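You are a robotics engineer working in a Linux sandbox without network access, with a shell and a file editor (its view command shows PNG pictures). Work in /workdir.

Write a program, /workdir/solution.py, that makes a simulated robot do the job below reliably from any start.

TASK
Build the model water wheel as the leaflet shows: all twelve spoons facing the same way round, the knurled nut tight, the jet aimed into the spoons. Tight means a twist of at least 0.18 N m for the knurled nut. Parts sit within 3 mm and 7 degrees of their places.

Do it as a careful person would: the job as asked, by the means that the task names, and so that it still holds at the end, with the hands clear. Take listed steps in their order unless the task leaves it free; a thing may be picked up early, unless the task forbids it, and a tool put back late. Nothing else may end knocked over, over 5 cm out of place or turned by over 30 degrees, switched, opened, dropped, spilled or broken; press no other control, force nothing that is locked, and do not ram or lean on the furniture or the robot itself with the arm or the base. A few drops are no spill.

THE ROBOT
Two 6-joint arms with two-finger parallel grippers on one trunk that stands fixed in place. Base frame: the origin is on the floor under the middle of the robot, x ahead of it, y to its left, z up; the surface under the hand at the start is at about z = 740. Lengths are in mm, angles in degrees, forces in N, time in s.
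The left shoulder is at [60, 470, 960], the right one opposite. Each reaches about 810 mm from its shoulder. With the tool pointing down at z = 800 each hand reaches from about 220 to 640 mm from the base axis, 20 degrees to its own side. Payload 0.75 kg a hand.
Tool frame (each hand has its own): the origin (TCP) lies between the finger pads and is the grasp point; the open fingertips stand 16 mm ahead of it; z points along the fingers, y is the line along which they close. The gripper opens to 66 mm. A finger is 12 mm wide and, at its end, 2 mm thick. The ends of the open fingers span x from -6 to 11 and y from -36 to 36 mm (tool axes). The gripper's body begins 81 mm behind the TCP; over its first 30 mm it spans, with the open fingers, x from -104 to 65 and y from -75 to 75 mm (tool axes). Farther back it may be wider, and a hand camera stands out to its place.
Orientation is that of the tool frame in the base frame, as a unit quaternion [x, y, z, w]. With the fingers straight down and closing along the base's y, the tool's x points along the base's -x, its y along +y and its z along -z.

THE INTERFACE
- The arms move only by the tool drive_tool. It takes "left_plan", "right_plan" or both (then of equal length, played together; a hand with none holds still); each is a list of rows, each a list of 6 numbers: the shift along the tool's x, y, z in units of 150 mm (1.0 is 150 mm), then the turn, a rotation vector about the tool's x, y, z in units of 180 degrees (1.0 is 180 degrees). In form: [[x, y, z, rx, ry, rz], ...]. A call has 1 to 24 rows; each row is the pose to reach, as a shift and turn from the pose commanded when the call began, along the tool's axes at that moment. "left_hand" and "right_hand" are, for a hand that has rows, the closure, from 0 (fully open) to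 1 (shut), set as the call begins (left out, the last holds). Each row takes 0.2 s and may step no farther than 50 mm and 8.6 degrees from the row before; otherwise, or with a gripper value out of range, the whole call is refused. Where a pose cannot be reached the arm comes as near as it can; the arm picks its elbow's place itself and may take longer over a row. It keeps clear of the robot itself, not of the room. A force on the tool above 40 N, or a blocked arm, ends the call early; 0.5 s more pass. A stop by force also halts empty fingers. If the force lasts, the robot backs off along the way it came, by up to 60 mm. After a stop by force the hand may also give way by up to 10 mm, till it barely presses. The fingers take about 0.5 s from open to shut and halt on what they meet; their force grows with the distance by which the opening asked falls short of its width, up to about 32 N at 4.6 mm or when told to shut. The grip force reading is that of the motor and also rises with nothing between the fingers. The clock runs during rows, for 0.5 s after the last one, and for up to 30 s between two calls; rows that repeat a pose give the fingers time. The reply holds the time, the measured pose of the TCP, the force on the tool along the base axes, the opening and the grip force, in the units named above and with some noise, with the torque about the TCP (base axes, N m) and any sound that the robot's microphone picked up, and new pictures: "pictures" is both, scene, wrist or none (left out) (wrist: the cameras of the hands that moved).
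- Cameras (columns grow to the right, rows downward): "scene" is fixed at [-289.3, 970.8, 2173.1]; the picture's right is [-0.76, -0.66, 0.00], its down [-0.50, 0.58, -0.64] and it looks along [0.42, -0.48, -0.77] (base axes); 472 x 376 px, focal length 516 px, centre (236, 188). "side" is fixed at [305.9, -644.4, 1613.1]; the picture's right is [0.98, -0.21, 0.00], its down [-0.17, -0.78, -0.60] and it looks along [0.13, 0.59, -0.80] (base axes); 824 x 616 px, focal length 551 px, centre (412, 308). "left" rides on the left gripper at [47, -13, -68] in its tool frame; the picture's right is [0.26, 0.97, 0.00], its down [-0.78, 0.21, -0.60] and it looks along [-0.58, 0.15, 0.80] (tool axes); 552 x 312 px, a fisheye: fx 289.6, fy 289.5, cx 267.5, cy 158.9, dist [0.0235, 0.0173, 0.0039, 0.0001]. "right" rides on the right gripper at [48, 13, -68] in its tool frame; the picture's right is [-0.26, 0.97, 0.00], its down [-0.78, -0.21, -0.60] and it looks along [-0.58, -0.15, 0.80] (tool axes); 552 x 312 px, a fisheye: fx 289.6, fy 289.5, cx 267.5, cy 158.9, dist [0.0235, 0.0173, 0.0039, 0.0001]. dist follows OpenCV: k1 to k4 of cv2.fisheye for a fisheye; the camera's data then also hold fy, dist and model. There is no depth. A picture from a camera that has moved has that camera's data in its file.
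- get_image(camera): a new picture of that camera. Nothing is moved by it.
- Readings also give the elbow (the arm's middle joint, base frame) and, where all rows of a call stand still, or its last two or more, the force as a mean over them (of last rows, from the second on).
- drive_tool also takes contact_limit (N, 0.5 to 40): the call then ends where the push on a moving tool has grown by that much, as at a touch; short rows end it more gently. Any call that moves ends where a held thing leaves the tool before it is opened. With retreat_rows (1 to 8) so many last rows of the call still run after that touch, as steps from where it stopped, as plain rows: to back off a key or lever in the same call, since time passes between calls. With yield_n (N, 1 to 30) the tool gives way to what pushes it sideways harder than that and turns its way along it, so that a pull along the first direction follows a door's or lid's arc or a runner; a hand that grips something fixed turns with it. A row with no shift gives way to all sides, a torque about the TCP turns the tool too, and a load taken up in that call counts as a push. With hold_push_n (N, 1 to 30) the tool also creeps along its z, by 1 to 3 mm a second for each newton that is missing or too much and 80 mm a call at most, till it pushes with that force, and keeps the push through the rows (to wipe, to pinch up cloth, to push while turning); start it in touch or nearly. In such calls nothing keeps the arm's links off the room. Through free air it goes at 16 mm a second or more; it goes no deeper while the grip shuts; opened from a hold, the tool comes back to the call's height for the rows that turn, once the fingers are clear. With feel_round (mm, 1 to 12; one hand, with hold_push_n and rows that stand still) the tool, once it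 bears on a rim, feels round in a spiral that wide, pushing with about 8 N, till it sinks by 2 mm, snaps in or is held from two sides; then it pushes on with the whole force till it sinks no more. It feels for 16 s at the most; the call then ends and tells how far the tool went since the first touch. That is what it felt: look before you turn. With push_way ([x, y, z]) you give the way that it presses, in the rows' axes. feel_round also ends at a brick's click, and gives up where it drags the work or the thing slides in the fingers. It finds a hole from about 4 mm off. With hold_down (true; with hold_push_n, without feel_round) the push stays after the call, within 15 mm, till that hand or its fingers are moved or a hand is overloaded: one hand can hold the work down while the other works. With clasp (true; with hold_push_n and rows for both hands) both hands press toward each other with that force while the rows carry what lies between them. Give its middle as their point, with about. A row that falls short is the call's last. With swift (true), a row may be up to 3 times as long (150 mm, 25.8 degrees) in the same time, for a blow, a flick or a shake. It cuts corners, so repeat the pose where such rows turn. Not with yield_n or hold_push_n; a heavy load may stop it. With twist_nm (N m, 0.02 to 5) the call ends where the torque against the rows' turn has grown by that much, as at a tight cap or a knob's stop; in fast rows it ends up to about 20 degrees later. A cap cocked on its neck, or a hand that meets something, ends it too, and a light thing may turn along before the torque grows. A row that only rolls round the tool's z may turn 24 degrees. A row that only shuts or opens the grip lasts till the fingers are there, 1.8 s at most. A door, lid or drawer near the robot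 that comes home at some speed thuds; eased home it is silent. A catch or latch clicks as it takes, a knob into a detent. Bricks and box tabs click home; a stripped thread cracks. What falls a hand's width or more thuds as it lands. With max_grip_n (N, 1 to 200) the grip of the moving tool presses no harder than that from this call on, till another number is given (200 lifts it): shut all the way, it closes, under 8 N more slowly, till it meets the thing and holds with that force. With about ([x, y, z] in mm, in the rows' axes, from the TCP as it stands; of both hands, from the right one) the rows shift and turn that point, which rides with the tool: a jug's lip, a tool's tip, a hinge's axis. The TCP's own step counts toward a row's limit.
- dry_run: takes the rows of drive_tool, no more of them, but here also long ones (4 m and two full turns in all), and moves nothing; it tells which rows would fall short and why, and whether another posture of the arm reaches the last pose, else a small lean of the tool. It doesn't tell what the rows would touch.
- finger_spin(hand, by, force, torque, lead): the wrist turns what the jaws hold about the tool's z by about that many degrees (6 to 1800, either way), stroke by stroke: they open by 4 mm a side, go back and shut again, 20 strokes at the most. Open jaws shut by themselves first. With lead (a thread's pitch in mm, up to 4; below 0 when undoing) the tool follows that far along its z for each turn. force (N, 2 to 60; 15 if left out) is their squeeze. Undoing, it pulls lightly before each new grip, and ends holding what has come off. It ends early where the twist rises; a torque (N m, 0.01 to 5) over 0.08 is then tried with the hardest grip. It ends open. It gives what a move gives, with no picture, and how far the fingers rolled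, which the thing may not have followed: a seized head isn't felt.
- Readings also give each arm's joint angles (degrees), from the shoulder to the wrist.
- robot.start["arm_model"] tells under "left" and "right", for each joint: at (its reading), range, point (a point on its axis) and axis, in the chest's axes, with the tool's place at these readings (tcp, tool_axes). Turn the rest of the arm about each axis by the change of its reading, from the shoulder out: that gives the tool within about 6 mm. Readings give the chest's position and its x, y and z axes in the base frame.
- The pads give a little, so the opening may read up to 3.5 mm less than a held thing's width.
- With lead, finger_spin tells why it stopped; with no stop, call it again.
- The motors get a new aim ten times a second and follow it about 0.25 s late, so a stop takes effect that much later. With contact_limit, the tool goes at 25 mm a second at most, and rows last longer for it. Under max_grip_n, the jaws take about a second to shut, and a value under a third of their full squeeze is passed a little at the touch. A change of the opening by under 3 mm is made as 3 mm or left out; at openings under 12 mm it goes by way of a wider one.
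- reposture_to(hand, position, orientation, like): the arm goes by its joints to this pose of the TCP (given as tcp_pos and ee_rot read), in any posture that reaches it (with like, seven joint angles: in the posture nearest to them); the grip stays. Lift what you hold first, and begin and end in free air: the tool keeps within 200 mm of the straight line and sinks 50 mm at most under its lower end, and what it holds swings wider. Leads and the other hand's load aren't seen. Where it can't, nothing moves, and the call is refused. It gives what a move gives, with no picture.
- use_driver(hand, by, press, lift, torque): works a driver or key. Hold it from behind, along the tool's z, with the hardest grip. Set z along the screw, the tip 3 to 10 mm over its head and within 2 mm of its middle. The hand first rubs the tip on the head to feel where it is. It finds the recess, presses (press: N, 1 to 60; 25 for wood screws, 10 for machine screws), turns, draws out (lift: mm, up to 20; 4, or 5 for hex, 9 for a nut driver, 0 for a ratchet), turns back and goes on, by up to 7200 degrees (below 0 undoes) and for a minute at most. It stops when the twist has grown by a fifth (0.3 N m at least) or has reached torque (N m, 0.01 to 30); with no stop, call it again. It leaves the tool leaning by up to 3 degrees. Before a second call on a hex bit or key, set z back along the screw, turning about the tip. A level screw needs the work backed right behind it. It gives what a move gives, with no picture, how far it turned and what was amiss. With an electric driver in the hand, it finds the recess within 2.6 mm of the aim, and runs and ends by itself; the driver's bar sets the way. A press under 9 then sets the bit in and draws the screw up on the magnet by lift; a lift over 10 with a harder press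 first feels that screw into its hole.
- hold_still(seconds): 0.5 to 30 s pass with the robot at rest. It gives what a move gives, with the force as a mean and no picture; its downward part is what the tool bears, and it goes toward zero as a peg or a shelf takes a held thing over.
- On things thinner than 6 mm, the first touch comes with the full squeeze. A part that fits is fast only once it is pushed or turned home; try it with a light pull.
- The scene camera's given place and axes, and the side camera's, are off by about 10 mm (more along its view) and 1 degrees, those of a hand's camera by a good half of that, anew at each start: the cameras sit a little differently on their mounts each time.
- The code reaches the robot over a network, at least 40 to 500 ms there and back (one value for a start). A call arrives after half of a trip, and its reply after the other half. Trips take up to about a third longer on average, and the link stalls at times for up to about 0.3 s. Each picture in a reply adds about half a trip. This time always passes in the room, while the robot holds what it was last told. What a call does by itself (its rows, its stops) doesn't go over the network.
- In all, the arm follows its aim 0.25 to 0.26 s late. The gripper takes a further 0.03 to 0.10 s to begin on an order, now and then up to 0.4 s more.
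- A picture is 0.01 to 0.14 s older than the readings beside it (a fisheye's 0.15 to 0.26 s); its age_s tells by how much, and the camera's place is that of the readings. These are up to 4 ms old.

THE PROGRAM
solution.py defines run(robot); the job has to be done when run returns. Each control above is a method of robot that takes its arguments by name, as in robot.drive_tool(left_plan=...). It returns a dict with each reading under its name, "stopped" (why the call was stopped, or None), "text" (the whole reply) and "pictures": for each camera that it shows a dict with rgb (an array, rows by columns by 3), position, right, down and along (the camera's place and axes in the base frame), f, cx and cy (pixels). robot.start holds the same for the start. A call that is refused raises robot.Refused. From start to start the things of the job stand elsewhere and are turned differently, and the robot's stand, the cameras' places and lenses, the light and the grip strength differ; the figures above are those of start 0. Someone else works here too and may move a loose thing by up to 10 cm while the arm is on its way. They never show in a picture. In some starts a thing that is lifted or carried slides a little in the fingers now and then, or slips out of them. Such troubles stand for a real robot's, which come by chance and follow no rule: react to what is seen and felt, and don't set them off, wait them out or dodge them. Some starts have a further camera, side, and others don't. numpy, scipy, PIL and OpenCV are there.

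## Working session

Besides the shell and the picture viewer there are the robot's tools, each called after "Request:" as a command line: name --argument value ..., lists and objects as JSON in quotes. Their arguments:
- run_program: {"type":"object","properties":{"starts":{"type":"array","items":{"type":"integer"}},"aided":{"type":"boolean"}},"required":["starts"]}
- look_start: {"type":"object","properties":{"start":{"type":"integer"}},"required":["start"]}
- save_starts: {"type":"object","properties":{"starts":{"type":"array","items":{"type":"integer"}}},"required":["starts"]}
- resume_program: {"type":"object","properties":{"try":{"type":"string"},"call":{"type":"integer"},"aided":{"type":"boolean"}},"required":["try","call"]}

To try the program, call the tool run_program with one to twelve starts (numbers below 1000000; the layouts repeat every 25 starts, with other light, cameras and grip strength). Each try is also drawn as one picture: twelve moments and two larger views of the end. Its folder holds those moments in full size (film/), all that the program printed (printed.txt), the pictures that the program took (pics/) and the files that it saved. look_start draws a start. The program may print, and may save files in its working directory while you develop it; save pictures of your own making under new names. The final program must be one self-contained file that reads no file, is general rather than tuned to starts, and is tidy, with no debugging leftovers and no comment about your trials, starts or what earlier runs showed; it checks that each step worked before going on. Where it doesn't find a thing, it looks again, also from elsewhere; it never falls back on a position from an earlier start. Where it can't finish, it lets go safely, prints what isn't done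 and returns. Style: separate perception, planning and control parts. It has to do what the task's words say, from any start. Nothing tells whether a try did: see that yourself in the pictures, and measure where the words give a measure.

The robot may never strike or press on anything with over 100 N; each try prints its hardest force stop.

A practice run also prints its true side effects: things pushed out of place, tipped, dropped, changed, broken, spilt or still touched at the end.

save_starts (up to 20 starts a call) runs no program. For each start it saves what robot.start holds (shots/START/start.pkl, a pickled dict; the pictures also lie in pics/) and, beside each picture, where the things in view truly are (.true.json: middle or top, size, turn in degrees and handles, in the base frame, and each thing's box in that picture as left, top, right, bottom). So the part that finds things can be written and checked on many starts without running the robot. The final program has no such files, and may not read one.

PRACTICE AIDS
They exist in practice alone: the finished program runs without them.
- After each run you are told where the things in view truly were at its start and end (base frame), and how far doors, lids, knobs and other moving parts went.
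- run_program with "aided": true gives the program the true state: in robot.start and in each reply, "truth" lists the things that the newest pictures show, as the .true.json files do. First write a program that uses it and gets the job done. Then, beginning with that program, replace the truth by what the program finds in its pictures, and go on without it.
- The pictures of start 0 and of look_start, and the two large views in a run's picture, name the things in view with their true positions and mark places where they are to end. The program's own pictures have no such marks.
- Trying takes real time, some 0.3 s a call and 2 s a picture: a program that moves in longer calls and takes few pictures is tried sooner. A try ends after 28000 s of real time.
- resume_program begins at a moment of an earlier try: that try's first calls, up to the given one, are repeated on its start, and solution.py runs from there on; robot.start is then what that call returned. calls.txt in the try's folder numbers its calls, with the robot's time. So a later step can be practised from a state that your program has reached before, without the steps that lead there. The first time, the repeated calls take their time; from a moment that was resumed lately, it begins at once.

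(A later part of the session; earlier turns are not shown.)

```bash
cd /workdir; ls; wc -l src/*; ls dev runs
```

```text
__pycache__
dev
geo.py
mont.py
old
pics
runs
shots
solution.py
src
start0
tools_truth.py
v
  130 src/10_base.py
  220 src/20_shapes.py
   79 src/30_kit.py
  106 src/35_robot.py
   72 src/38_scene.py
  209 src/40_view.py
  219 src/50_find.py
  133 src/55_calibrate.py
   78 src/60_space.py
  131 src/70_arm.py
 1377 total
dev:
__pycache__
an1.py
an10.py
an11.py
an12.py
an2.py
an3.py
an4.py
an5.py
an6.py
an7.py
an8.py
an9.py
ba.py
collect.py
crop.py
dims.json
dims.py
kin.py
lib.py
probe2.py
probe3.py
sfm.py
show.py
survey_run.py
t1.py
t2.py
t3.py
t4.py
t5.py
t6.py
t7.py

runs:
003_start0
004_start0
004_start1
005_start0
005_start12
005_start5
006_start16
006_start23
006_start4
007_start0
007_start7
008_start0
009_start1
009_start10
009_start11
009_start12
009_start2
009_start3
009_start4
009_start5
009_start6
009_start7
009_start8
009_start9
```

```bash
cd /workdir; cat src/10_base.py src/20_shapes.py src/30_kit.py
```

```text
"""Builds the model water wheel with two arms.

Lengths are in mm and angles in degrees. A pose is a 4 x 4 matrix. The file has these parts: geometry, the models
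of the kit and of the robot, perception, planning, control, and the steps of the job.
"""
import copy
import itertools
from collections import namedtuple
from functools import cached_property

import cv2
import numpy as np
from scipy import ndimage, optimize
from scipy.spatial.transform import Rotation

cv2.setNumThreads(1)

# ----------------------------------------------------------------------------------------------------------------
# Geometry
# ----------------------------------------------------------------------------------------------------------------

UP = np.array([0.0, 0.0, 1.0])


def shift(x, y=None, z=None):
    pose = np.eye(4)
    pose[:3, 3] = x if y is None else (x, y, z)
    return pose


def about_axis(axis, angle):
    c, s = np.cos(np.radians(angle)), np.sin(np.radians(angle))
    i, j = (axis + 1) % 3, (axis + 2) % 3
    pose = np.eye(4)
    pose[i, i], pose[i, j], pose[j, i], pose[j, j] = c, -s, s, c
    return pose


def rx(angle):
    return about_axis(0, angle)


def ry(angle):
    return about_axis(1, angle)


def rz(angle):
    return about_axis(2, angle)


def inverse(pose):
    out = np.eye(4)
    out[:3, :3] = pose[:3, :3].T
    out[:3, 3] = -pose[:3, :3].T @ pose[:3, 3]
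    return out


def apply(pose, points):
    return np.asarray(points) @ pose[:3, :3].T + pose[:3, 3]


def apply_each(poses, points):
    """The same points at each of several poses."""
    poses = np.asarray(poses)
    return points @ poses[..., :3, :3].swapaxes(-1, -2) + poses[..., None, :3, 3]


def unit(vectors):
    vectors = np.asarray(vectors)
    return vectors / (np.sqrt((vectors * vectors).sum(-1, keepdims=True)) + 1e-12)


def cross(a, b):
    return a[..., [1, 2, 0]] * b[..., [2, 0, 1]] - a[..., [2, 0, 1]] * b[..., [1, 2, 0]]


def dot(a, b):
    return np.einsum('...i,...i->...', a, b)


def wrap(angle, period=360.0):
    return (angle + period / 2) % period - period / 2


def heading(vector):
    return np.degrees(np.arctan2(vector[1], vector[0]))


def angle_between(a, b):
    return np.degrees(np.arccos(np.clip(unit(a) @ unit(b), -1, 1)))


def nudge(step):
    """The pose of a step (shift, rotation vector in degrees)."""
    pose = shift(step[:3])
    pose[:3, :3] = cv2.Rodrigues(np.radians(np.asarray(step[3:], float)))[0]
    return pose


def step_of(pose):
    """The inverse of nudge."""
    return np.r_[pose[:3, 3], Rotation.from_matrix(pose[:3, :3]).as_rotvec(degrees=True)]


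def step_between(a, b):
    """The step from pose a to pose b, along the axes of a."""
    return step_of(inverse(a) @ b)


def adjoint(pose):
    """Carries a small step along the axes of the pose into the frame in which the pose is given."""
    rot, out = pose[:3, :3], np.zeros((6, 6))
    out[:3, :3] = out[3:, 3:] = rot
    out[:3, 3:] = np.radians(cross(pose[:3, 3], rot.T).T)
    return out


def turn_about(point, turn):
    return shift(point) @ turn @ shift(-np.asarray(point))


def turn_onto(a, b):
    """The least turn that takes direction a to direction b."""
    return nudge(np.r_[0, 0, 0, unit(cross(np.asarray(a, float), np.asarray(b, float))) * angle_between(a, b)])


def poses_between(a, b, count):
    """Poses on the straight way from a to b, without a."""
    step = step_between(a, b)
    return [a @ nudge(step * (k + 1) / count) for k in range(count)]
FIELD_REACH = 15.0


class Solid:
    """A body given by a test for inner points and by points on its edges.

    An edge point has a tangent (zero on a smooth surface) and the normals on its two sides.
    """

    def __init__(self, rows, inside):
        self.points, self.tangents, self.first, self.second = (np.concatenate(part) for part in zip(*rows))
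        self.inside = inside

    def placed(self, pose):
        """The solid after a move, which may also stretch it."""
        back = np.linalg.inv(pose)
        row = (apply(pose, self.points), unit(self.tangents @ pose[:3, :3].T),
               unit(self.first @ back[:3, :3]), unit(self.second @ back[:3, :3]))
        return Solid([row], lambda points: self.inside(apply(back, points)))


def area_test(loops):
    """A test for points of the plane inside the first loop and outside the others."""
    low = loops[0].min(0) - 1
    size = np.ceil((loops[0].max(0) + 1 - low) * 4).astype(int)
    area = np.zeros(size[::-1], np.uint8)
    cv2.fillPoly(area, [np.round((loop - low) * 64).astype(np.int32) for loop in loops], 1, shift=4)

    def test(a, b):
        cols = np.clip(np.round((a - low[0]) * 4).astype(int), 0, size[0] - 1)
        rows = np.clip(np.round((b - low[1]) * 4).astype(int), 0, size[1] - 1)
        return area[rows, cols] > 0
    return test


def sides_of(loop, hole=False):
    """For each side of a plane loop: its ends, its outward normal, the normal before it, and if it starts sharp."""
    after = np.roll(loop, -1, 0)
    counter_clockwise = (loop[:, 0] * after[:, 1] - loop[:, 1] * after[:, 0]).sum() > 0
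    normals = unit((after - loop)[:, ::-1] * [1, -1]) * (1 if counter_clockwise != hole else -1)
    before = np.roll(normals, 1, 0)
    return zip(loop, after, normals, before, dot(normals, before) < 0.93)


def spaced(a, b, spacing):
    count = max(1, int(round(np.linalg.norm(np.subtract(b, a)) / spacing)))
    return np.asarray(a, float) + np.outer((np.arange(count) + 0.5) / count, np.subtract(b, a))


def edge_row(points, tangent, first, second):
    return tuple(np.broadcast_to(np.asarray(part, float), points.shape) for part in (points, tangent, first, second))


def prism(loops, low, high, spacing=2.5):
    """An outline with holes, drawn out along z."""
    loops = [np.array(loop, float) for loop in loops]
    rows = []
    for index, loop in enumerate(loops):
        for a, b, normal, before, sharp in sides_of(loop, index > 0):
            for z, cap in ((low, -UP), (high, UP)):
                rows.append(edge_row(spaced([*a, z], [*b, z], spacing), unit([*(b - a), 0]), [*normal, 0], cap))
            rows.append(edge_row(spaced([*a, low], [*a, high], spacing), UP * sharp, [*normal, 0], [*before, 0]))
    test = area_test(loops)
    return Solid(rows, lambda p: test(p[:, 0], p[:, 1]) & (p[:, 2] >= low) & (p[:, 2] <= high))


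def lathe(profile, spacing=2.5):
    """A closed profile (radius, height) turned about z."""
    profile = np.array(profile, float)
    rows = []

    def ring(vector, angles):
        return np.c_[vector[0] * np.cos(angles), vector[0] * np.sin(angles), np.full(len(angles), vector[1])]

    for a, b, normal, before, sharp in sides_of(profile):
        if a[0] > 0:
            angles = np.linspace(0, 2 * np.pi, max(8, int(round(2 * np.pi * a[0] / spacing))), endpoint=False)
            rows.append((ring(a, angles), ring([sharp, 0], angles + np.pi / 2), ring(normal, angles),
                         ring(before, angles)))
        if abs(normal[0]) > 0.3 and a[0] + b[0] > 0 and np.linalg.norm(b - a) > 1.2:
            angles = np.linspace(0, 2 * np.pi, 36, endpoint=False)
            for point in spaced(a, b, spacing):
                rows.append((ring(point, angles), np.zeros((36, 3)), ring(normal, angles - np.pi / 36),
                             ring(normal, angles + np.pi / 36)))
    test = area_test([profile])
    return Solid(rows, lambda p: test(np.hypot(p[:, 0], p[:, 1]), p[:, 2]))


def loft(sections, spacing=2.5):
    """A body through rectangles (z, least x, most x, least y, most y), given by falling z."""
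    sections = np.array(sections, float)
    loops = [np.array([(a, c, z), (b, c, z), (b, d, z), (a, d, z)]) for z, a, b, c, d in sections]
    rows = []
    for index, (upper, lower) in enumerate(zip(loops, loops[1:])):
        along = np.roll(upper, -1, 0) - upper
        normals = unit(cross(lower - upper, along))
        for k in range(4):
            rows.append(edge_row(spaced(upper[k], lower[k], spacing), unit(lower[k] - upper[k]), normals[k],
                                 normals[k - 1]))
            if index == 0:
                rows.append(edge_row(spaced(upper[k], upper[k] + along[k], spacing / 2), unit(along[k]), normals[k], UP))

    def inside(points):
        a, b, c, d = (np.interp(-points[:, 2], -sections[:, 0], bound) for bound in sections.T[1:])
        x, y, z = points.T
        return (x >= a) & (x <= b) & (y >= c) & (y <= d) & (z <= sections[0, 0]) & (z >= sections[-1, 0])
    return Solid(rows, inside)


def rectangle(length, width, x=0.0, y=0.0):
    return [(x + a * length / 2, y + b * width / 2) for a, b in ((-1, -1), (1, -1), (1, 1), (-1, 1))]


def circle(radius, count=24):
    angles = np.linspace(0, 2 * np.pi, count, endpoint=False)
    return radius * np.c_[np.cos(angles), np.sin(angles)]


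def block(length, width, low, high, x=0.0, y=0.0, spacing=2.5):
    return prism([rectangle(length, width, x, y)], low, high, spacing)


def tube(inner, outer, low, high, spacing=2.5):
    return lathe([(inner, low), (outer, low), (outer, high), (inner, high)], spacing)


class Shape:
    """A rigid thing made of solids: its edges, and the space that it fills."""

    def __init__(self, name, solids, cell=1.0, mass=0.0):
        self.name, self.solids, self.cell, self.mass = name, solids, cell, mass
        self.points, self.tangents, self.first, self.second = (
            np.concatenate([getattr(solid, name) for solid in solids]).astype(np.float32)
            for name in ('points', 'tangents', 'first', 'second'))
        self.sharp = self.tangents.any(1)
        self.low, self.high = self.points.min(0) - 2 * cell, self.points.max(0) + 2 * cell
        self.centre = (self.low + self.high) / 2
        self.radius = float(np.linalg.norm(self.points - self.centre, axis=1).max())

    @cached_property
    def filled(self):
        grid = np.zeros(np.ceil((self.high - self.low) / self.cell).astype(int), bool)
        for solid in self.solids:
            first = ((solid.points.min(0) - self.low) / self.cell - 1).astype(int)
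            last = np.minimum(((solid.points.max(0) - self.low) / self.cell + 2).astype(int), grid.shape)
            part = grid[tuple(slice(a, b) for a, b in zip(first, last))]
            cells = np.indices(part.shape[1:]).reshape(2, -1).T
            for index, layer in enumerate(part):
                points = (np.c_[np.full(len(cells), index), cells] + first + 0.5) * self.cell + self.low
                layer |= solid.inside(points).reshape(layer.shape)
        return grid

    @cached_property
    def skin(self):
        """Points that cover the surface."""
        cells = np.argwhere(self.filled & ~ndimage.binary_erosion(self.filled))
        _, kept = np.unique((cells * self.cell // 3).astype(int) @ [1 << 20, 1 << 10, 1], return_index=True)
        return np.r_[(cells[kept] + 0.5) * self.cell + self.low, self.points[self.sharp]].astype(np.float32)

    @cached_property
    def outline(self):
        """Fewer points of the surface, a few hundred, with the outermost among them."""
        points = self.skin[np.argsort(-np.linalg.norm(self.skin - self.centre, axis=1))]
        return points[np.unique((points // (self.radius / 9)).astype(int) @ [1 << 20, 1 << 10, 1], return_index=True)[1]]

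    @cached_property
    def inner(self):
        """Some points spread through the inside."""
        cells = np.argwhere(self.filled)
        return (cells[np.random.default_rng(0).integers(len(cells), size=200)] + 0.5) * self.cell + self.low

    @cached_property
    def field(self):
        """The distance to the surface (below zero inside), on a grid that reaches beyond the shape."""
        grid = np.pad(self.filled, int(np.ceil(FIELD_REACH / self.cell)))
        outside, inside = ndimage.distance_transform_edt(~grid), ndimage.distance_transform_edt(grid)
        return (np.where(grid, 0.5 - inside, outside - 0.5) * self.cell).astype(np.float32)

    def distances(self, points):
        """How far points are from the surface; FIELD_REACH at the most."""
        cells = (points - self.low) / self.cell + np.ceil(FIELD_REACH / self.cell) - 0.5
        near = ((cells > 0) & (cells < np.array(self.field.shape) - 1)).all(-1)
        out = np.full(near.shape, FIELD_REACH)
        out[near] = np.minimum(ndimage.map_coordinates(self.field, cells[near].T, order=1), FIELD_REACH)
        return out

    def holds(self, points):
        cells = ((points - self.low) / self.cell).astype(np.int32)
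        np.clip(cells, 0, np.array(self.filled.shape) - 1, out=cells)
        return self.filled[cells[..., 0], cells[..., 1], cells[..., 2]]

    def hides(self, points, eye):
        """Which points are behind the shape as seen from the eye (all in the shape's frame)."""
        way = unit(eye - points).astype(np.float32)
        with np.errstate(divide='ignore', invalid='ignore'):
            a, b = (self.low - points) / way, (self.high - points) / way
        enter, leave = np.maximum(np.minimum(a, b).max(1), 1.2), np.maximum(a, b).min(1)
        hidden = np.zeros(len(points), bool)
        rays = np.flatnonzero(leave > enter)
        if len(rays):
            lengths = (leave - enter)[rays]
            steps = np.linspace(0, 1, int(np.clip(lengths.max() / 2, 3, 32)), dtype=np.float32) ** 1.4
            along = enter[rays, None] + lengths[:, None] * steps
            hidden[rays] = self.holds(points[rays, None] + way[rays, None] * along[..., None]).any(1)
        return hidden

    def edges(self, eye, most=None):
        """The edge points seen from the eye (in the shape's frame): their numbers, and the way across the edge."""
        sight = unit(eye.astype(np.float32) - self.points)
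        first, second = dot(self.first, sight), dot(self.second, sight)
        ids = np.flatnonzero((first * second < 0) | (self.sharp & (first > 0) & (second > 0)))
        if most and len(ids) > 1.5 * most:
            ids = ids[np.linspace(0, len(ids) - 1, int(1.5 * most)).astype(int)]
        sight, middle = sight[ids], self.first[ids] + self.second[ids]
        across = np.where(self.sharp[ids, None], cross(self.tangents[ids], sight),
                          middle - dot(middle, sight)[:, None] * sight)
        across *= np.where(dot(across, middle) < 0, -1, 1)[:, None]
        clear = self.first[ids] * (first[ids, None] > -0.1) + self.second[ids] * (second[ids, None] > -0.1)
        seen = (dot(across, across) > 0.05) & ~self.hides(self.points[ids] + 0.9 * self.cell * clear, eye)
        return ids[seen], unit(across[seen])
# ----------------------------------------------------------------------------------------------------------------
# The kit
# ----------------------------------------------------------------------------------------------------------------

TABLE = 740.0
MAT = 10.0
SLOTS = 12
BOSS_TOP, AXLE_TOP, SOCKET_TOP = 33.0, 106.0, 39.0
SOCKET = (-93.3, 104.4)
FLANGE_TOP, DRUM_TOP, THREAD_TOP, HUB_TOP = 5.8, 21.85, 52.0, 69.0
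COVER_TOP, WASHER_HEIGHT, NUT_HEIGHT, PULLEY_HEIGHT, PEG_LENGTH = 16.0, 8.0, 12.0, 18.0, 16.0
ROOT_RADIUS, STEM_HEIGHT, STEM_WIDTH = 35.25, 13.8, 6.1


def rack_shape():
    solids = [block(299, 259, 0, MAT, spacing=5)]
    for x, y in itertools.product((-103.4, 26.6), range(-100, 101, 40)):
        solids.append(block(43.2, 18.2, MAT, MAT + 5.7, x, y, 3))
        solids += [block(9.8, 4.4, MAT + 5.7, MAT + 12.5, x - 3.5, y + side, 3) for side in (-5.87, 5.87)]
    return Shape('rack', solids, 1.5)


def tray_shape():
    holder = prism([rectangle(40.2, 40.2, 22.3, -88.1), rectangle(18.6, 18.6, 22.3, -88.1)], MAT, MAT + 20)
    pegs = [tube(0, radius, MAT, MAT + height).placed(shift(x, y, 0))
            for x, y, radius, height in ((-45, -29.9, 10.4, 8.2), (-115.3, -37.8, 4.9, 6.5), (105.3, -92, 7, 8.1))]
    return Shape('tray', [block(299.7, 260, 0, MAT, spacing=5), holder, *pegs], 2.0)


def stand_shape():
    board = 19.3
    return Shape('stand', [
        block(240, 260, 0, board, spacing=5), lathe([(0, board), (30, board), (22, BOSS_TOP), (0, BOSS_TOP)]),
        lathe([(0, BOSS_TOP), (5.9, BOSS_TOP), (5.9, 100.6), (3.2, AXLE_TOP), (0, AXLE_TOP)]),
        prism([rectangle(39.4, 39.4, *SOCKET), rectangle(18.8, 18.8, *SOCKET)], board, SOCKET_TOP)], 2.0)


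def hub_shape():
    drum, neck, pocket, inner, outer, bore = 52.05, 3.36, 6.28, 34.9, 42.55, 6.0
    slot = [(outer, -neck), (outer, -pocket), (inner, -pocket), (inner, pocket), (outer, pocket), (outer, neck)]
    first = np.arcsin(neck / drum)
    rim = [(drum * np.cos(a), drum * np.sin(a)) for a in np.linspace(first, 2 * np.pi / SLOTS - first, 5)]
    outline = np.concatenate([np.array(slot + rim) @ rz(360 / SLOTS * k)[:2, :2].T for k in range(SLOTS)])
    return Shape('hub', [tube(bore, 76.3, 0, FLANGE_TOP, 3.5), prism([outline], FLANGE_TOP, DRUM_TOP),
                         tube(bore, 11.8, DRUM_TOP, 37.4), tube(bore, 11.8, 37.4, THREAD_TOP),
                         prism([rectangle(16.5, 16.5), circle(bore, 18)], THREAD_TOP, HUB_TOP)])


def spoon_shape():
    """Along x from the root; it stands in the wheel with z up, and its bowl opens towards -y."""
    width, length, depth, wall = 13.65, 15.8, 10.3, 1.8
    angles = np.radians(np.linspace(0, 90, 8))
    profile = np.r_[np.c_[np.sin(angles) * width, -np.cos(angles) * depth],
                    np.c_[np.sin(angles) * (width - wall), -np.cos(angles) * (depth - wall)][::-1]]
    bowl = lathe(profile, 2).placed(shift(59.5, -3.5, 0) @ np.diag([length / width, 1, 1, 1]) @ rx(90))
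    half = STEM_HEIGHT / 2
    return Shape('spoon', [block(7, 12, -half, half, 3.5, spacing=1.5),
                           block(36.4, STEM_WIDTH, -half, half, 25.2, spacing=2), bowl], 0.75)


def pulley_shape():
    half, hole = PULLEY_HEIGHT / 2, rectangle(17.3, 17.3)
    return Shape('pulley', [prism([circle(27, 60), hole], -half, 3.5 - half),
                            prism([circle(22, 48), hole], 3.5 - half, half - 3.5),
                            prism([circle(27, 60), hole], half - 3.5, half)])


def nozzle_shape():
    """A block on a square peg; the jet leaves along x."""
    return Shape('nozzle', [block(24.1, 25, 0, 28.8, spacing=2), block(18.1, 18.1, -PEG_LENGTH, 0, spacing=2),
                            lathe([(0, 0), (10, 0), (3.8, 22.3), (0, 22.3)], 2).placed(shift(12, 0, 15.6) @ ry(90)),
                            tube(0, 5.7, 0, 13.1, 2).placed(shift(-12, 0, 15.6) @ ry(-90))])


RACK, TRAY, STAND, HUB = rack_shape(), tray_shape(), stand_shape(), hub_shape()
SPOON, PULLEY, NOZZLE = spoon_shape(), pulley_shape(), nozzle_shape()
WASHER = Shape('washer', [tube(6.2, 20, -WASHER_HEIGHT / 2, WASHER_HEIGHT / 2, 2)])
NUT = Shape('nut', [tube(12, 22.4, -NUT_HEIGHT / 2, NUT_HEIGHT / 2, 2)])
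COVER = Shape('cover', [lathe([(12, 0), (52.1, 0), (52.1, 3.8), (23.8, 3.8), (23.8, COVER_TOP), (12, COVER_TOP)])])
```

```bash
cd /workdir; cat src/35_robot.py src/38_scene.py src/40_view.py
```

```text
# ----------------------------------------------------------------------------------------------------------------
# The robot
# ----------------------------------------------------------------------------------------------------------------

LEFT, RIGHT = 'left', 'right'
INWARD = {LEFT: -1, RIGHT: 1}
SHOULDERS = {LEFT: np.array([60.0, 470.0, 960.0]), RIGHT: np.array([60.0, -470.0, 960.0])}
ELBOW, FOREARM, HAND = np.array([60.0, 0.0, 300.0]), 300.0, 199.8
LEAST_JOINTS = np.array([-110.0, -85.0, 28.0, -125.0, 13.0, -173.0])
MOST_JOINTS = np.array([110.0, 66.0, 165.0, 125.0, 120.0, 173.0])
JOINT_AXES = np.array([2, 1, 1, 2, 1, 2])
FULL_GAP = 66.0


def joint_frames(side, joints):
    """The frames of the six joints, each after its turn, and that of the tool."""
    frames = [shift(SHOULDERS[side]) @ rz(joints[0])]
    for link in (ry(joints[1]), shift(ELBOW) @ ry(joints[2]), shift(0, 0, FOREARM) @ rz(joints[3]), ry(joints[4]),
                 rz(joints[5]), shift(0, 0, HAND)):
        frames.append(frames[-1] @ link)
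    return np.array(frames)


def tool_pose(side, joints):
    return joint_frames(side, joints)[-1]


def solve_joints(side, poses):
    """The joint angles for poses of the tool, with the elbow up and the wrist bent down; NaN where it is too far."""
    wrist = poses[..., :3, 3] - HAND * poses[..., :3, 2] - SHOULDERS[side]
    upper, crook = np.linalg.norm(ELBOW), np.arctan2(ELBOW[0], ELBOW[2])
    cosine = (dot(wrist, wrist) - upper ** 2 - FOREARM ** 2) / (2 * upper * FOREARM)
    bend = np.arccos(np.where(abs(cosine) <= 1, cosine, np.nan))
    swing = np.arctan2(wrist[..., 1], wrist[..., 0])
    lift = (np.arctan2(np.hypot(wrist[..., 0], wrist[..., 1]), wrist[..., 2])
            - np.arctan2(FOREARM * np.sin(bend), upper + FOREARM * cosine))
    level = np.stack([np.cos(swing), np.sin(swing), 0 * swing], -1)
    along = level * np.sin(lift + bend)[..., None] + UP * np.cos(lift + bend)[..., None]
    sideways = cross(UP, level)
    turn = np.stack([cross(sideways, along), sideways, along], -2) @ poses[..., :3, :3]
    return np.degrees(np.stack([swing, lift - crook, bend + crook, np.arctan2(turn[..., 1, 2], turn[..., 0, 2]),
                                np.arccos(np.clip(turn[..., 2, 2], -1, 1)),
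                                np.arctan2(turn[..., 2, 1], -turn[..., 2, 0])], -1))


def joint_room(joints):
    """How far the joints are from the ends of the ranges that are used."""
    return np.nan_to_num(np.minimum(joints - LEAST_JOINTS, MOST_JOINTS - joints).min(-1), nan=-180.0)


def weight_torques(side, joints, load=0.0):
    """The torques (N m) that the arm's own weight and a load (kg) put on its joints."""
    frames = joint_frames(side, joints)
    axes, torques = frames[np.arange(6), :3, JOINT_AXES], np.zeros(6)
    for link, mass, centre in ((1, 0.8, ELBOW / 2), (2, 0.7, (0, 0, 170)), (4, 0.15, (0, 0, 45)),
                               (5, 0.65, (-12, 0, 100)), (5, load, (0, 0, HAND + 15))):
        levers = apply(frames[link], centre) - frames[:link + 1, :3, 3]
        torques[:link + 1] -= 9.81e-3 * mass * cross(axes[:link + 1], levers)[:, 2]
    return torques


def sag_and_friction(side, joints, load):
    """How far (degrees) the joints hang below their commands, and how far friction holds them back."""
    torques = weight_torques(side, joints, load)
    return (np.array([0, 0.22, -0.1, 0, 0, 0]) + [0, 0.175, 0.12, 0.8, 0.6, 0] * torques,
            np.array([0.16, 0.55, 0.25, 0.14, 0.26, 0.18]) + [0, 0.095, 0.05, 0, 0, 0] * abs(torques))


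def pointing(bearing, lean, roll):
    """The tool's orientation: down, leaning out along a bearing, and rolled about its own z."""
    return rz(bearing) @ ry(180 - lean) @ rz(roll)


def bearing_of(side, point):
    return heading(point - SHOULDERS[side])


FINGER_SECTIONS = np.array([(15.15, -1.43, 8.59, 0.16, 1.39), (-36, -20.1, 18.42, 5.4, 25), (-47, -25, 28.5, 6, 28),
                            (-62, -29, 29, 6, 28.5), (-81, -24, 24, 6, 28.5)])
FINGER = Shape('finger', [loft(FINGER_SECTIONS)])
FINGER_END = Shape('finger', [loft(FINGER_SECTIONS[:2], 2.0)], 0.5)
PALM = Shape('palm', [block(56, 150, -115, -81, spacing=14), block(80, 70, -200, -115, spacing=16),
                      block(45, 54, -115, -56, 43, spacing=12), block(80, 54, -135, -81, -64, spacing=14)], 3.0)
ARM_LINK = Shape('forearm', [block(70, 80, 0, FOREARM + 30, spacing=25)], 5.0)


def finger_ring(z, count=4):
    """Points round a finger at one height."""
    a, b, c, d = (np.interp(-z, -FINGER_SECTIONS[:, 0], bound) for bound in FINGER_SECTIONS.T[1:])
    along = np.linspace(a, b, count)
    return np.c_[np.r_[along, b, along[::-1], a], np.repeat([c, (c + d) / 2, d, (c + d) / 2], [count, 1, count, 1]),
                 np.full(2 * count + 2, z)]


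FINGER_RINGS = np.array([finger_ring(z) for z in (15.1, 12, 9, 5, 1, -4, -9, -15, -21, -28, -36, -42, -47, -55, -62, -72)])
FINGER_POINTS = FINGER_RINGS.reshape(-1, 3)
FINGER_SLABS = np.concatenate([FINGER_RINGS[:-2], FINGER_RINGS[1:-1]], 1)


def finger_poses(gap):
    """Where the two fingers are in the tool's frame; the second is the mirror image of the first."""
    return shift(0, gap / 2, 0), np.diag([1.0, -1.0, 1.0, 1.0]) @ shift(0, gap / 2, 0)


def finger_points(gap):
    return np.concatenate([apply(pose, FINGER_POINTS) for pose in finger_poses(gap)])
# ----------------------------------------------------------------------------------------------------------------
# The scene
# ----------------------------------------------------------------------------------------------------------------


class Trouble(Exception):
    """A step did not go as it should."""


class Thing:
    """A shape at a pose. merit says how well the pictures bore it out."""

    def __init__(self, shape, pose):
        self.shape, self.pose, self.merit = shape, pose, 1.0

    @property
    def place(self):
        return self.pose[:3, 3]

    @property
    def centre(self):
        return apply(self.pose, self.shape.centre)


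def distances_to(things, points):
    """How far points are from the nearest of the things, up to FIELD_REACH."""
    flat = points.reshape(-1, 3)
    gaps, (x, y, z) = np.full(len(flat), FIELD_REACH), np.ascontiguousarray(flat.T)
    for thing in things:
        centre = thing.centre
        reach = abs(thing.pose[:3, :3]) @ (thing.shape.high - thing.shape.low) / 2 + FIELD_REACH
        near = np.flatnonzero(abs(z - centre[2]) < reach[2])
        near = near[(abs(x[near] - centre[0]) < reach[0]) & (abs(y[near] - centre[1]) < reach[1])]
        if len(near):
            gaps[near] = np.minimum(gaps[near], thing.shape.distances(apply(inverse(thing.pose), flat[near])))
    return gaps.reshape(points.shape[:-1])


class Scene:
    """What is known of the table. Till it has been surveyed, the hands stay above all that may be on it.

    middle is the point between the two mats; the table and the leaflet are placed by it.
    """

    def __init__(self):
        self.things = []
        self.floor = TABLE + AXLE_TOP + 5
        self.middle = np.array([400.0, -40.0])

    def furnish(self, rack, tray, stand):
        self.things += [rack, tray, stand]
        self.floor, self.middle = TABLE, (rack.place + tray.place)[:2] / 2

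    @property
    def bounds(self):
        return self.middle + np.array([[-225.0, -590.0], [400.0, 590.0]])

    def all(self, shape):
        return [thing for thing in self.things if thing.shape is shape]

    def without(self, *things):
        return [thing for thing in self.things if thing not in things]

    def off_leaflet(self, points):
        """How far points are from the space in which the leaflet leans."""
        x, y, z = np.moveaxis(points - [*self.middle, TABLE], -1, 0)
        return np.maximum(0.87 * (170 - x) + 0.5 * z, abs(y) - 265)

    def room(self, points, things):
        """How far points are from the table, the robot's platform, the leaflet and these things, up to FIELD_REACH."""
        platform = np.maximum(points[..., 0] - 188, points[..., 2] - 838)
        return np.minimum.reduce([points[..., 2] - self.floor, platform, self.off_leaflet(points), distances_to(things, points)])
# ----------------------------------------------------------------------------------------------------------------
# Perception: pictures, and models laid over them
# ----------------------------------------------------------------------------------------------------------------

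FAINT = 0.025
Trace = namedtuple('Trace', 'ids points across pixels steps')
Match = namedtuple('Match', 'slopes offsets weights')


class Calibration:
    """How an arm and its camera truly lie, given what is read.

    The errors are those of the six joints, a step of the shoulder, and a step of the camera on its mount. wood is
    the table's colour as this camera sees it.
    """

    SD = np.r_[0.8, 0.8, 0.8, 3, 2.5, 3, 4, 4, 4, 0.4, 0.4, 0.05, 5, 5, 5, 0.6, 0.6, 0.6]
    GIVE = np.array([0, 0, -0.04, -0.2, -0.28, 0])

    def __init__(self, side, mount):
        self.side, self.mount, self.errors = side, mount, np.zeros(18)
        self.wood = np.zeros(3, np.float32)

    @property
    def base(self):
        return turn_about(SHOULDERS[self.side], nudge(self.errors[6:12]))

    @property
    def eye(self):
        """The camera's pose in the tool's frame."""
        return self.mount @ nudge(self.errors[12:])

    def frames(self, joints):
        bent = joints + self.errors[:6] + self.GIVE * weight_torques(self.side, joints)
        return self.base @ joint_frames(self.side, bent)

    def tool(self, joints):
        return self.frames(joints)[-1]

    def rough_joints(self, poses):
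        """The readings at which the tool is at these poses, without the give of the wrist."""
        return solve_joints(self.side, inverse(self.base) @ np.asarray(poses)) - self.errors[:6]

    def joints(self, pose):
        rough = self.rough_joints(pose)
        return rough - self.GIVE * weight_torques(self.side, rough)

    def slopes(self, joints):
        """The step of the camera (in the base frame) for each of the errors."""
        frames = self.frames(joints)
        turns = [adjoint(frame)[:, 3 + axis] for frame, axis in zip(frames, JOINT_AXES)]
        return np.c_[np.transpose(turns), adjoint(shift(SHOULDERS[self.side])), adjoint(frames[-1] @ self.eye)]


class View:
    """A picture of a hand's camera. free marks where the hand's own fingers are not."""

    def __init__(self, picture, calibration, joints, gap):
        self.rgb = np.ascontiguousarray(picture['rgb'][..., :3])
        self.focal = np.array([picture['f'], picture['fy']])
        self.middle = np.array([picture['cx'], picture['cy']])
        self.lens = np.array(picture['dist'])
        self.calibration, self.joints, self.gap = calibration, joints, gap
        self.tensors = {}
        self.locate()

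    @property
    def place(self):
        return self.pose[:3, 3]

    def locate(self, margin=3):
        self.tool = self.calibration.tool(self.joints)
        self.pose = self.tool @ self.calibration.eye
        self.free = np.ones(self.rgb.shape[:2], np.uint8)
        for pose in finger_poses(self.gap):
            for slab in np.round(self.pixels(apply(self.tool @ pose, FINGER_SLABS))).astype(np.int32):
                cv2.fillConvexPoly(self.free, cv2.convexHull(slab), 0)
        self.free = cv2.erode(self.free, np.ones((2 * margin + 1,) * 2), borderValue=0)

    def bend(self, angle):
        square, k = angle * angle, self.lens
        return 1 + square * (k[0] + square * (k[1] + square * (k[2] + square * k[3])))

    def pixels(self, points):
        local = (points - self.place) @ self.pose[:3, :3]
        radius = np.hypot(local[..., 0], local[..., 1]) + 1e-9
        angle = np.arctan2(radius, local[..., 2])
        return self.middle + self.focal * local[..., :2] * (angle * self.bend(angle) / radius)[..., None]

    def shows(self, pixels):
        return sample(self.free, pixels, cv2.INTER_NEAREST) > 0

    def colours(self, rgb):
        """Brightness, red over green and green over blue, as logarithms, and less those of the table's wood."""
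        mix = np.array([[0.35, 0.45, 0.2], [1.6, -1.6, 0], [0, 0.8, -0.8]], np.float32)
        return cv2.transform(np.log(rgb.astype(np.float32) + 18), mix) - self.calibration.wood

    def tensor(self, blur):
        """How sharply the picture changes, and in which way (as a doubled angle)."""
        if blur not in self.tensors:
            smooth = cv2.GaussianBlur(self.colours(self.rgb), (0, 0), blur)
            gx, gy = (cv2.Sobel(smooth, -1, a, 1 - a, scale=np.hypot(blur, 1) / 8) for a in (1, 0))
            total = np.ones((1, 3), np.float32)
            self.tensors[blur] = cv2.merge([cv2.transform(gx * gx - gy * gy, total), cv2.transform(2 * gx * gy, total)])
        return self.tensors[blur]


def sample(image, pixels, how=cv2.INTER_LINEAR):
    """The image's values at any array of pixels; zero outside."""
    flat = pixels.reshape(-1, 2).astype(np.float32)
    padded = np.zeros((len(flat) // 512 + 1, 512, 2), np.float32)
    padded.reshape(-1, 2)[:len(flat)] = flat
    values = cv2.remap(image, padded, None, how).reshape((-1,) + image.shape[2:])
    return values[:len(flat)].reshape(pixels.shape[:-1] + image.shape[2:])


def in_line(view, a, b):
    """Whether two things may overlap in a view."""
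    ways = [thing.centre - view.place for thing in (a, b)]
    sizes = [np.arcsin(min(1.0, thing.shape.radius / np.linalg.norm(way))) for thing, way in zip((a, b), ways)]
    return angle_between(*ways) < np.degrees(sum(sizes))


def unhidden(view, thing, points, others):
    """Which points of a thing are not behind one of the others."""
    seen = np.ones(len(points), bool)
    for other in others:
        if other is not thing and seen.any() and in_line(view, thing, other):
            back = inverse(other.pose)
            seen[seen] = ~other.shape.hides(apply(back, points[seen] + 1.5 * UP), apply(back, view.place))
    return seen


def trace_edges(view, thing, others=(), most=None):
    """Where the edges of a thing should show in a view. A step is one pixel across the edge."""
    ids, across = thing.shape.edges(apply(inverse(thing.pose), view.place), most)
    points = apply(thing.pose, thing.shape.points[ids])
    pixels = view.pixels(points)
    seen = view.shows(pixels)
    seen[seen] = unhidden(view, thing, points[seen], others)
    points, pixels, across = points[seen], pixels[seen], across[seen] @ thing.pose[:3, :3].T
    reach = np.linalg.norm(points - view.place, axis=1, keepdims=True) / view.focal[0]
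    return Trace(ids[seen], points, across / reach, pixels, view.pixels(points + across * reach) - pixels)


def edge_strength(view, pixels, steps, blur):
    way = unit(steps)
    tensor = sample(view.tensor(blur), pixels)
    along = tensor[..., 0] * (way[..., 0] ** 2 - way[..., 1] ** 2) + tensor[..., 1] * 2 * way[..., 0] * way[..., 1]
    return np.sqrt(np.maximum(2 * along - np.hypot(tensor[..., 0], tensor[..., 1]), 0))


def match_edges(view, trace, spread):
    """For each traced point, the three best edges of the picture nearby; spread (pixels) is how far off it may be."""
    blur = 0.8 if spread < 2.5 else 2.0
    stride = max(0.5, blur / 2)
    count = np.ceil((2.5 * spread + 1) / stride) + 1
    offsets = np.arange(-count, count + 1) * stride
    pixels = trace.pixels[:, None] + trace.steps[:, None] * offsets[:, None]
    strength = edge_strength(view, pixels, trace.steps[:, None], blur)
    left, here, right = strength[:, :-2], strength[:, 1:-1], strength[:, 2:]
    peaks = here * ((here > left) & (here >= right) & view.shows(pixels[:, 1:-1]))
    best = np.argsort(-peaks, axis=1)[:, :3]
    left, here, right, peaks = (np.take_along_axis(a, best, 1) for a in (left, here, right, peaks))
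    fine = np.clip(0.5 * (right - left) / np.maximum(2 * here - left - right, 1e-6), -0.5, 0.5)
    slopes = np.c_[trace.across, np.radians(cross(trace.points, trace.across))]
    return Match(slopes, offsets[best + 1] + fine * stride, peaks ** 2 / (peaks ** 2 + FAINT ** 2))


def best_step(blocks, sd, gone, spread):
    """The change of some unknowns that lays traced points on their edges.

    A block is a match, the unknowns that bear on it, and the step in the base frame that each of them causes.
    """
    step = np.zeros(len(gone))
    blocks = [(match, columns, match.slopes @ steps) for match, columns, steps in blocks]
    for narrowing in (1.0, 0.85, 0.7, 0.6):
        matrix, pull = np.diag(1 / np.square(sd)), -gone / np.square(sd)
        for match, columns, slopes in blocks:
            misses = (match.offsets - (slopes @ step[columns])[:, None]) / (spread * narrowing)
            likely = match.weights * np.exp(-0.5 * misses ** 2)
            share = slopes.T / ((likely.sum(1) + 0.25) * (4 + spread ** 2))
            matrix[np.ix_(columns, columns)] += (share * likely.sum(1)) @ slopes
            pull[columns] += share @ (likely * match.offsets).sum(1)
        step = np.linalg.solve(matrix, pull)
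    return step


def align(views, thing, sd, spreads, others=(), pivot=None, most=300):
    """A copy of the thing, moved till its edges lie on those of the pictures. Each spread is one round.

    sd says how far it may be off, as a step along the axes of the pivot (by default upright, at the thing's centre).
    """
    pivot = shift(thing.centre) if pivot is None else pivot
    others = [other for other in others if other is not thing]
    found, gone = Thing(thing.shape, thing.pose), np.zeros(6)
    for spread in spreads:
        steps = adjoint(shift(apply(pivot, gone[:3]) - pivot[:3, 3]) @ pivot)
        traces = [(view, trace_edges(view, found, others, most)) for view in views]
        blocks = [(match_edges(view, trace, spread), np.arange(6), steps) for view, trace in traces if len(trace.ids)]
        gone = gone + best_step(blocks, sd, gone, spread)
        found.pose = pivot @ nudge(gone) @ inverse(pivot) @ thing.pose
    return found


def support(view, trace, slack=1.0):
    """For each traced point, how clearly (0 to 1) the picture has an edge there."""
    match = match_edges(view, trace, slack)
    return (match.weights * np.exp(-0.5 * (match.offsets / slack) ** 2)).max(1)
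```

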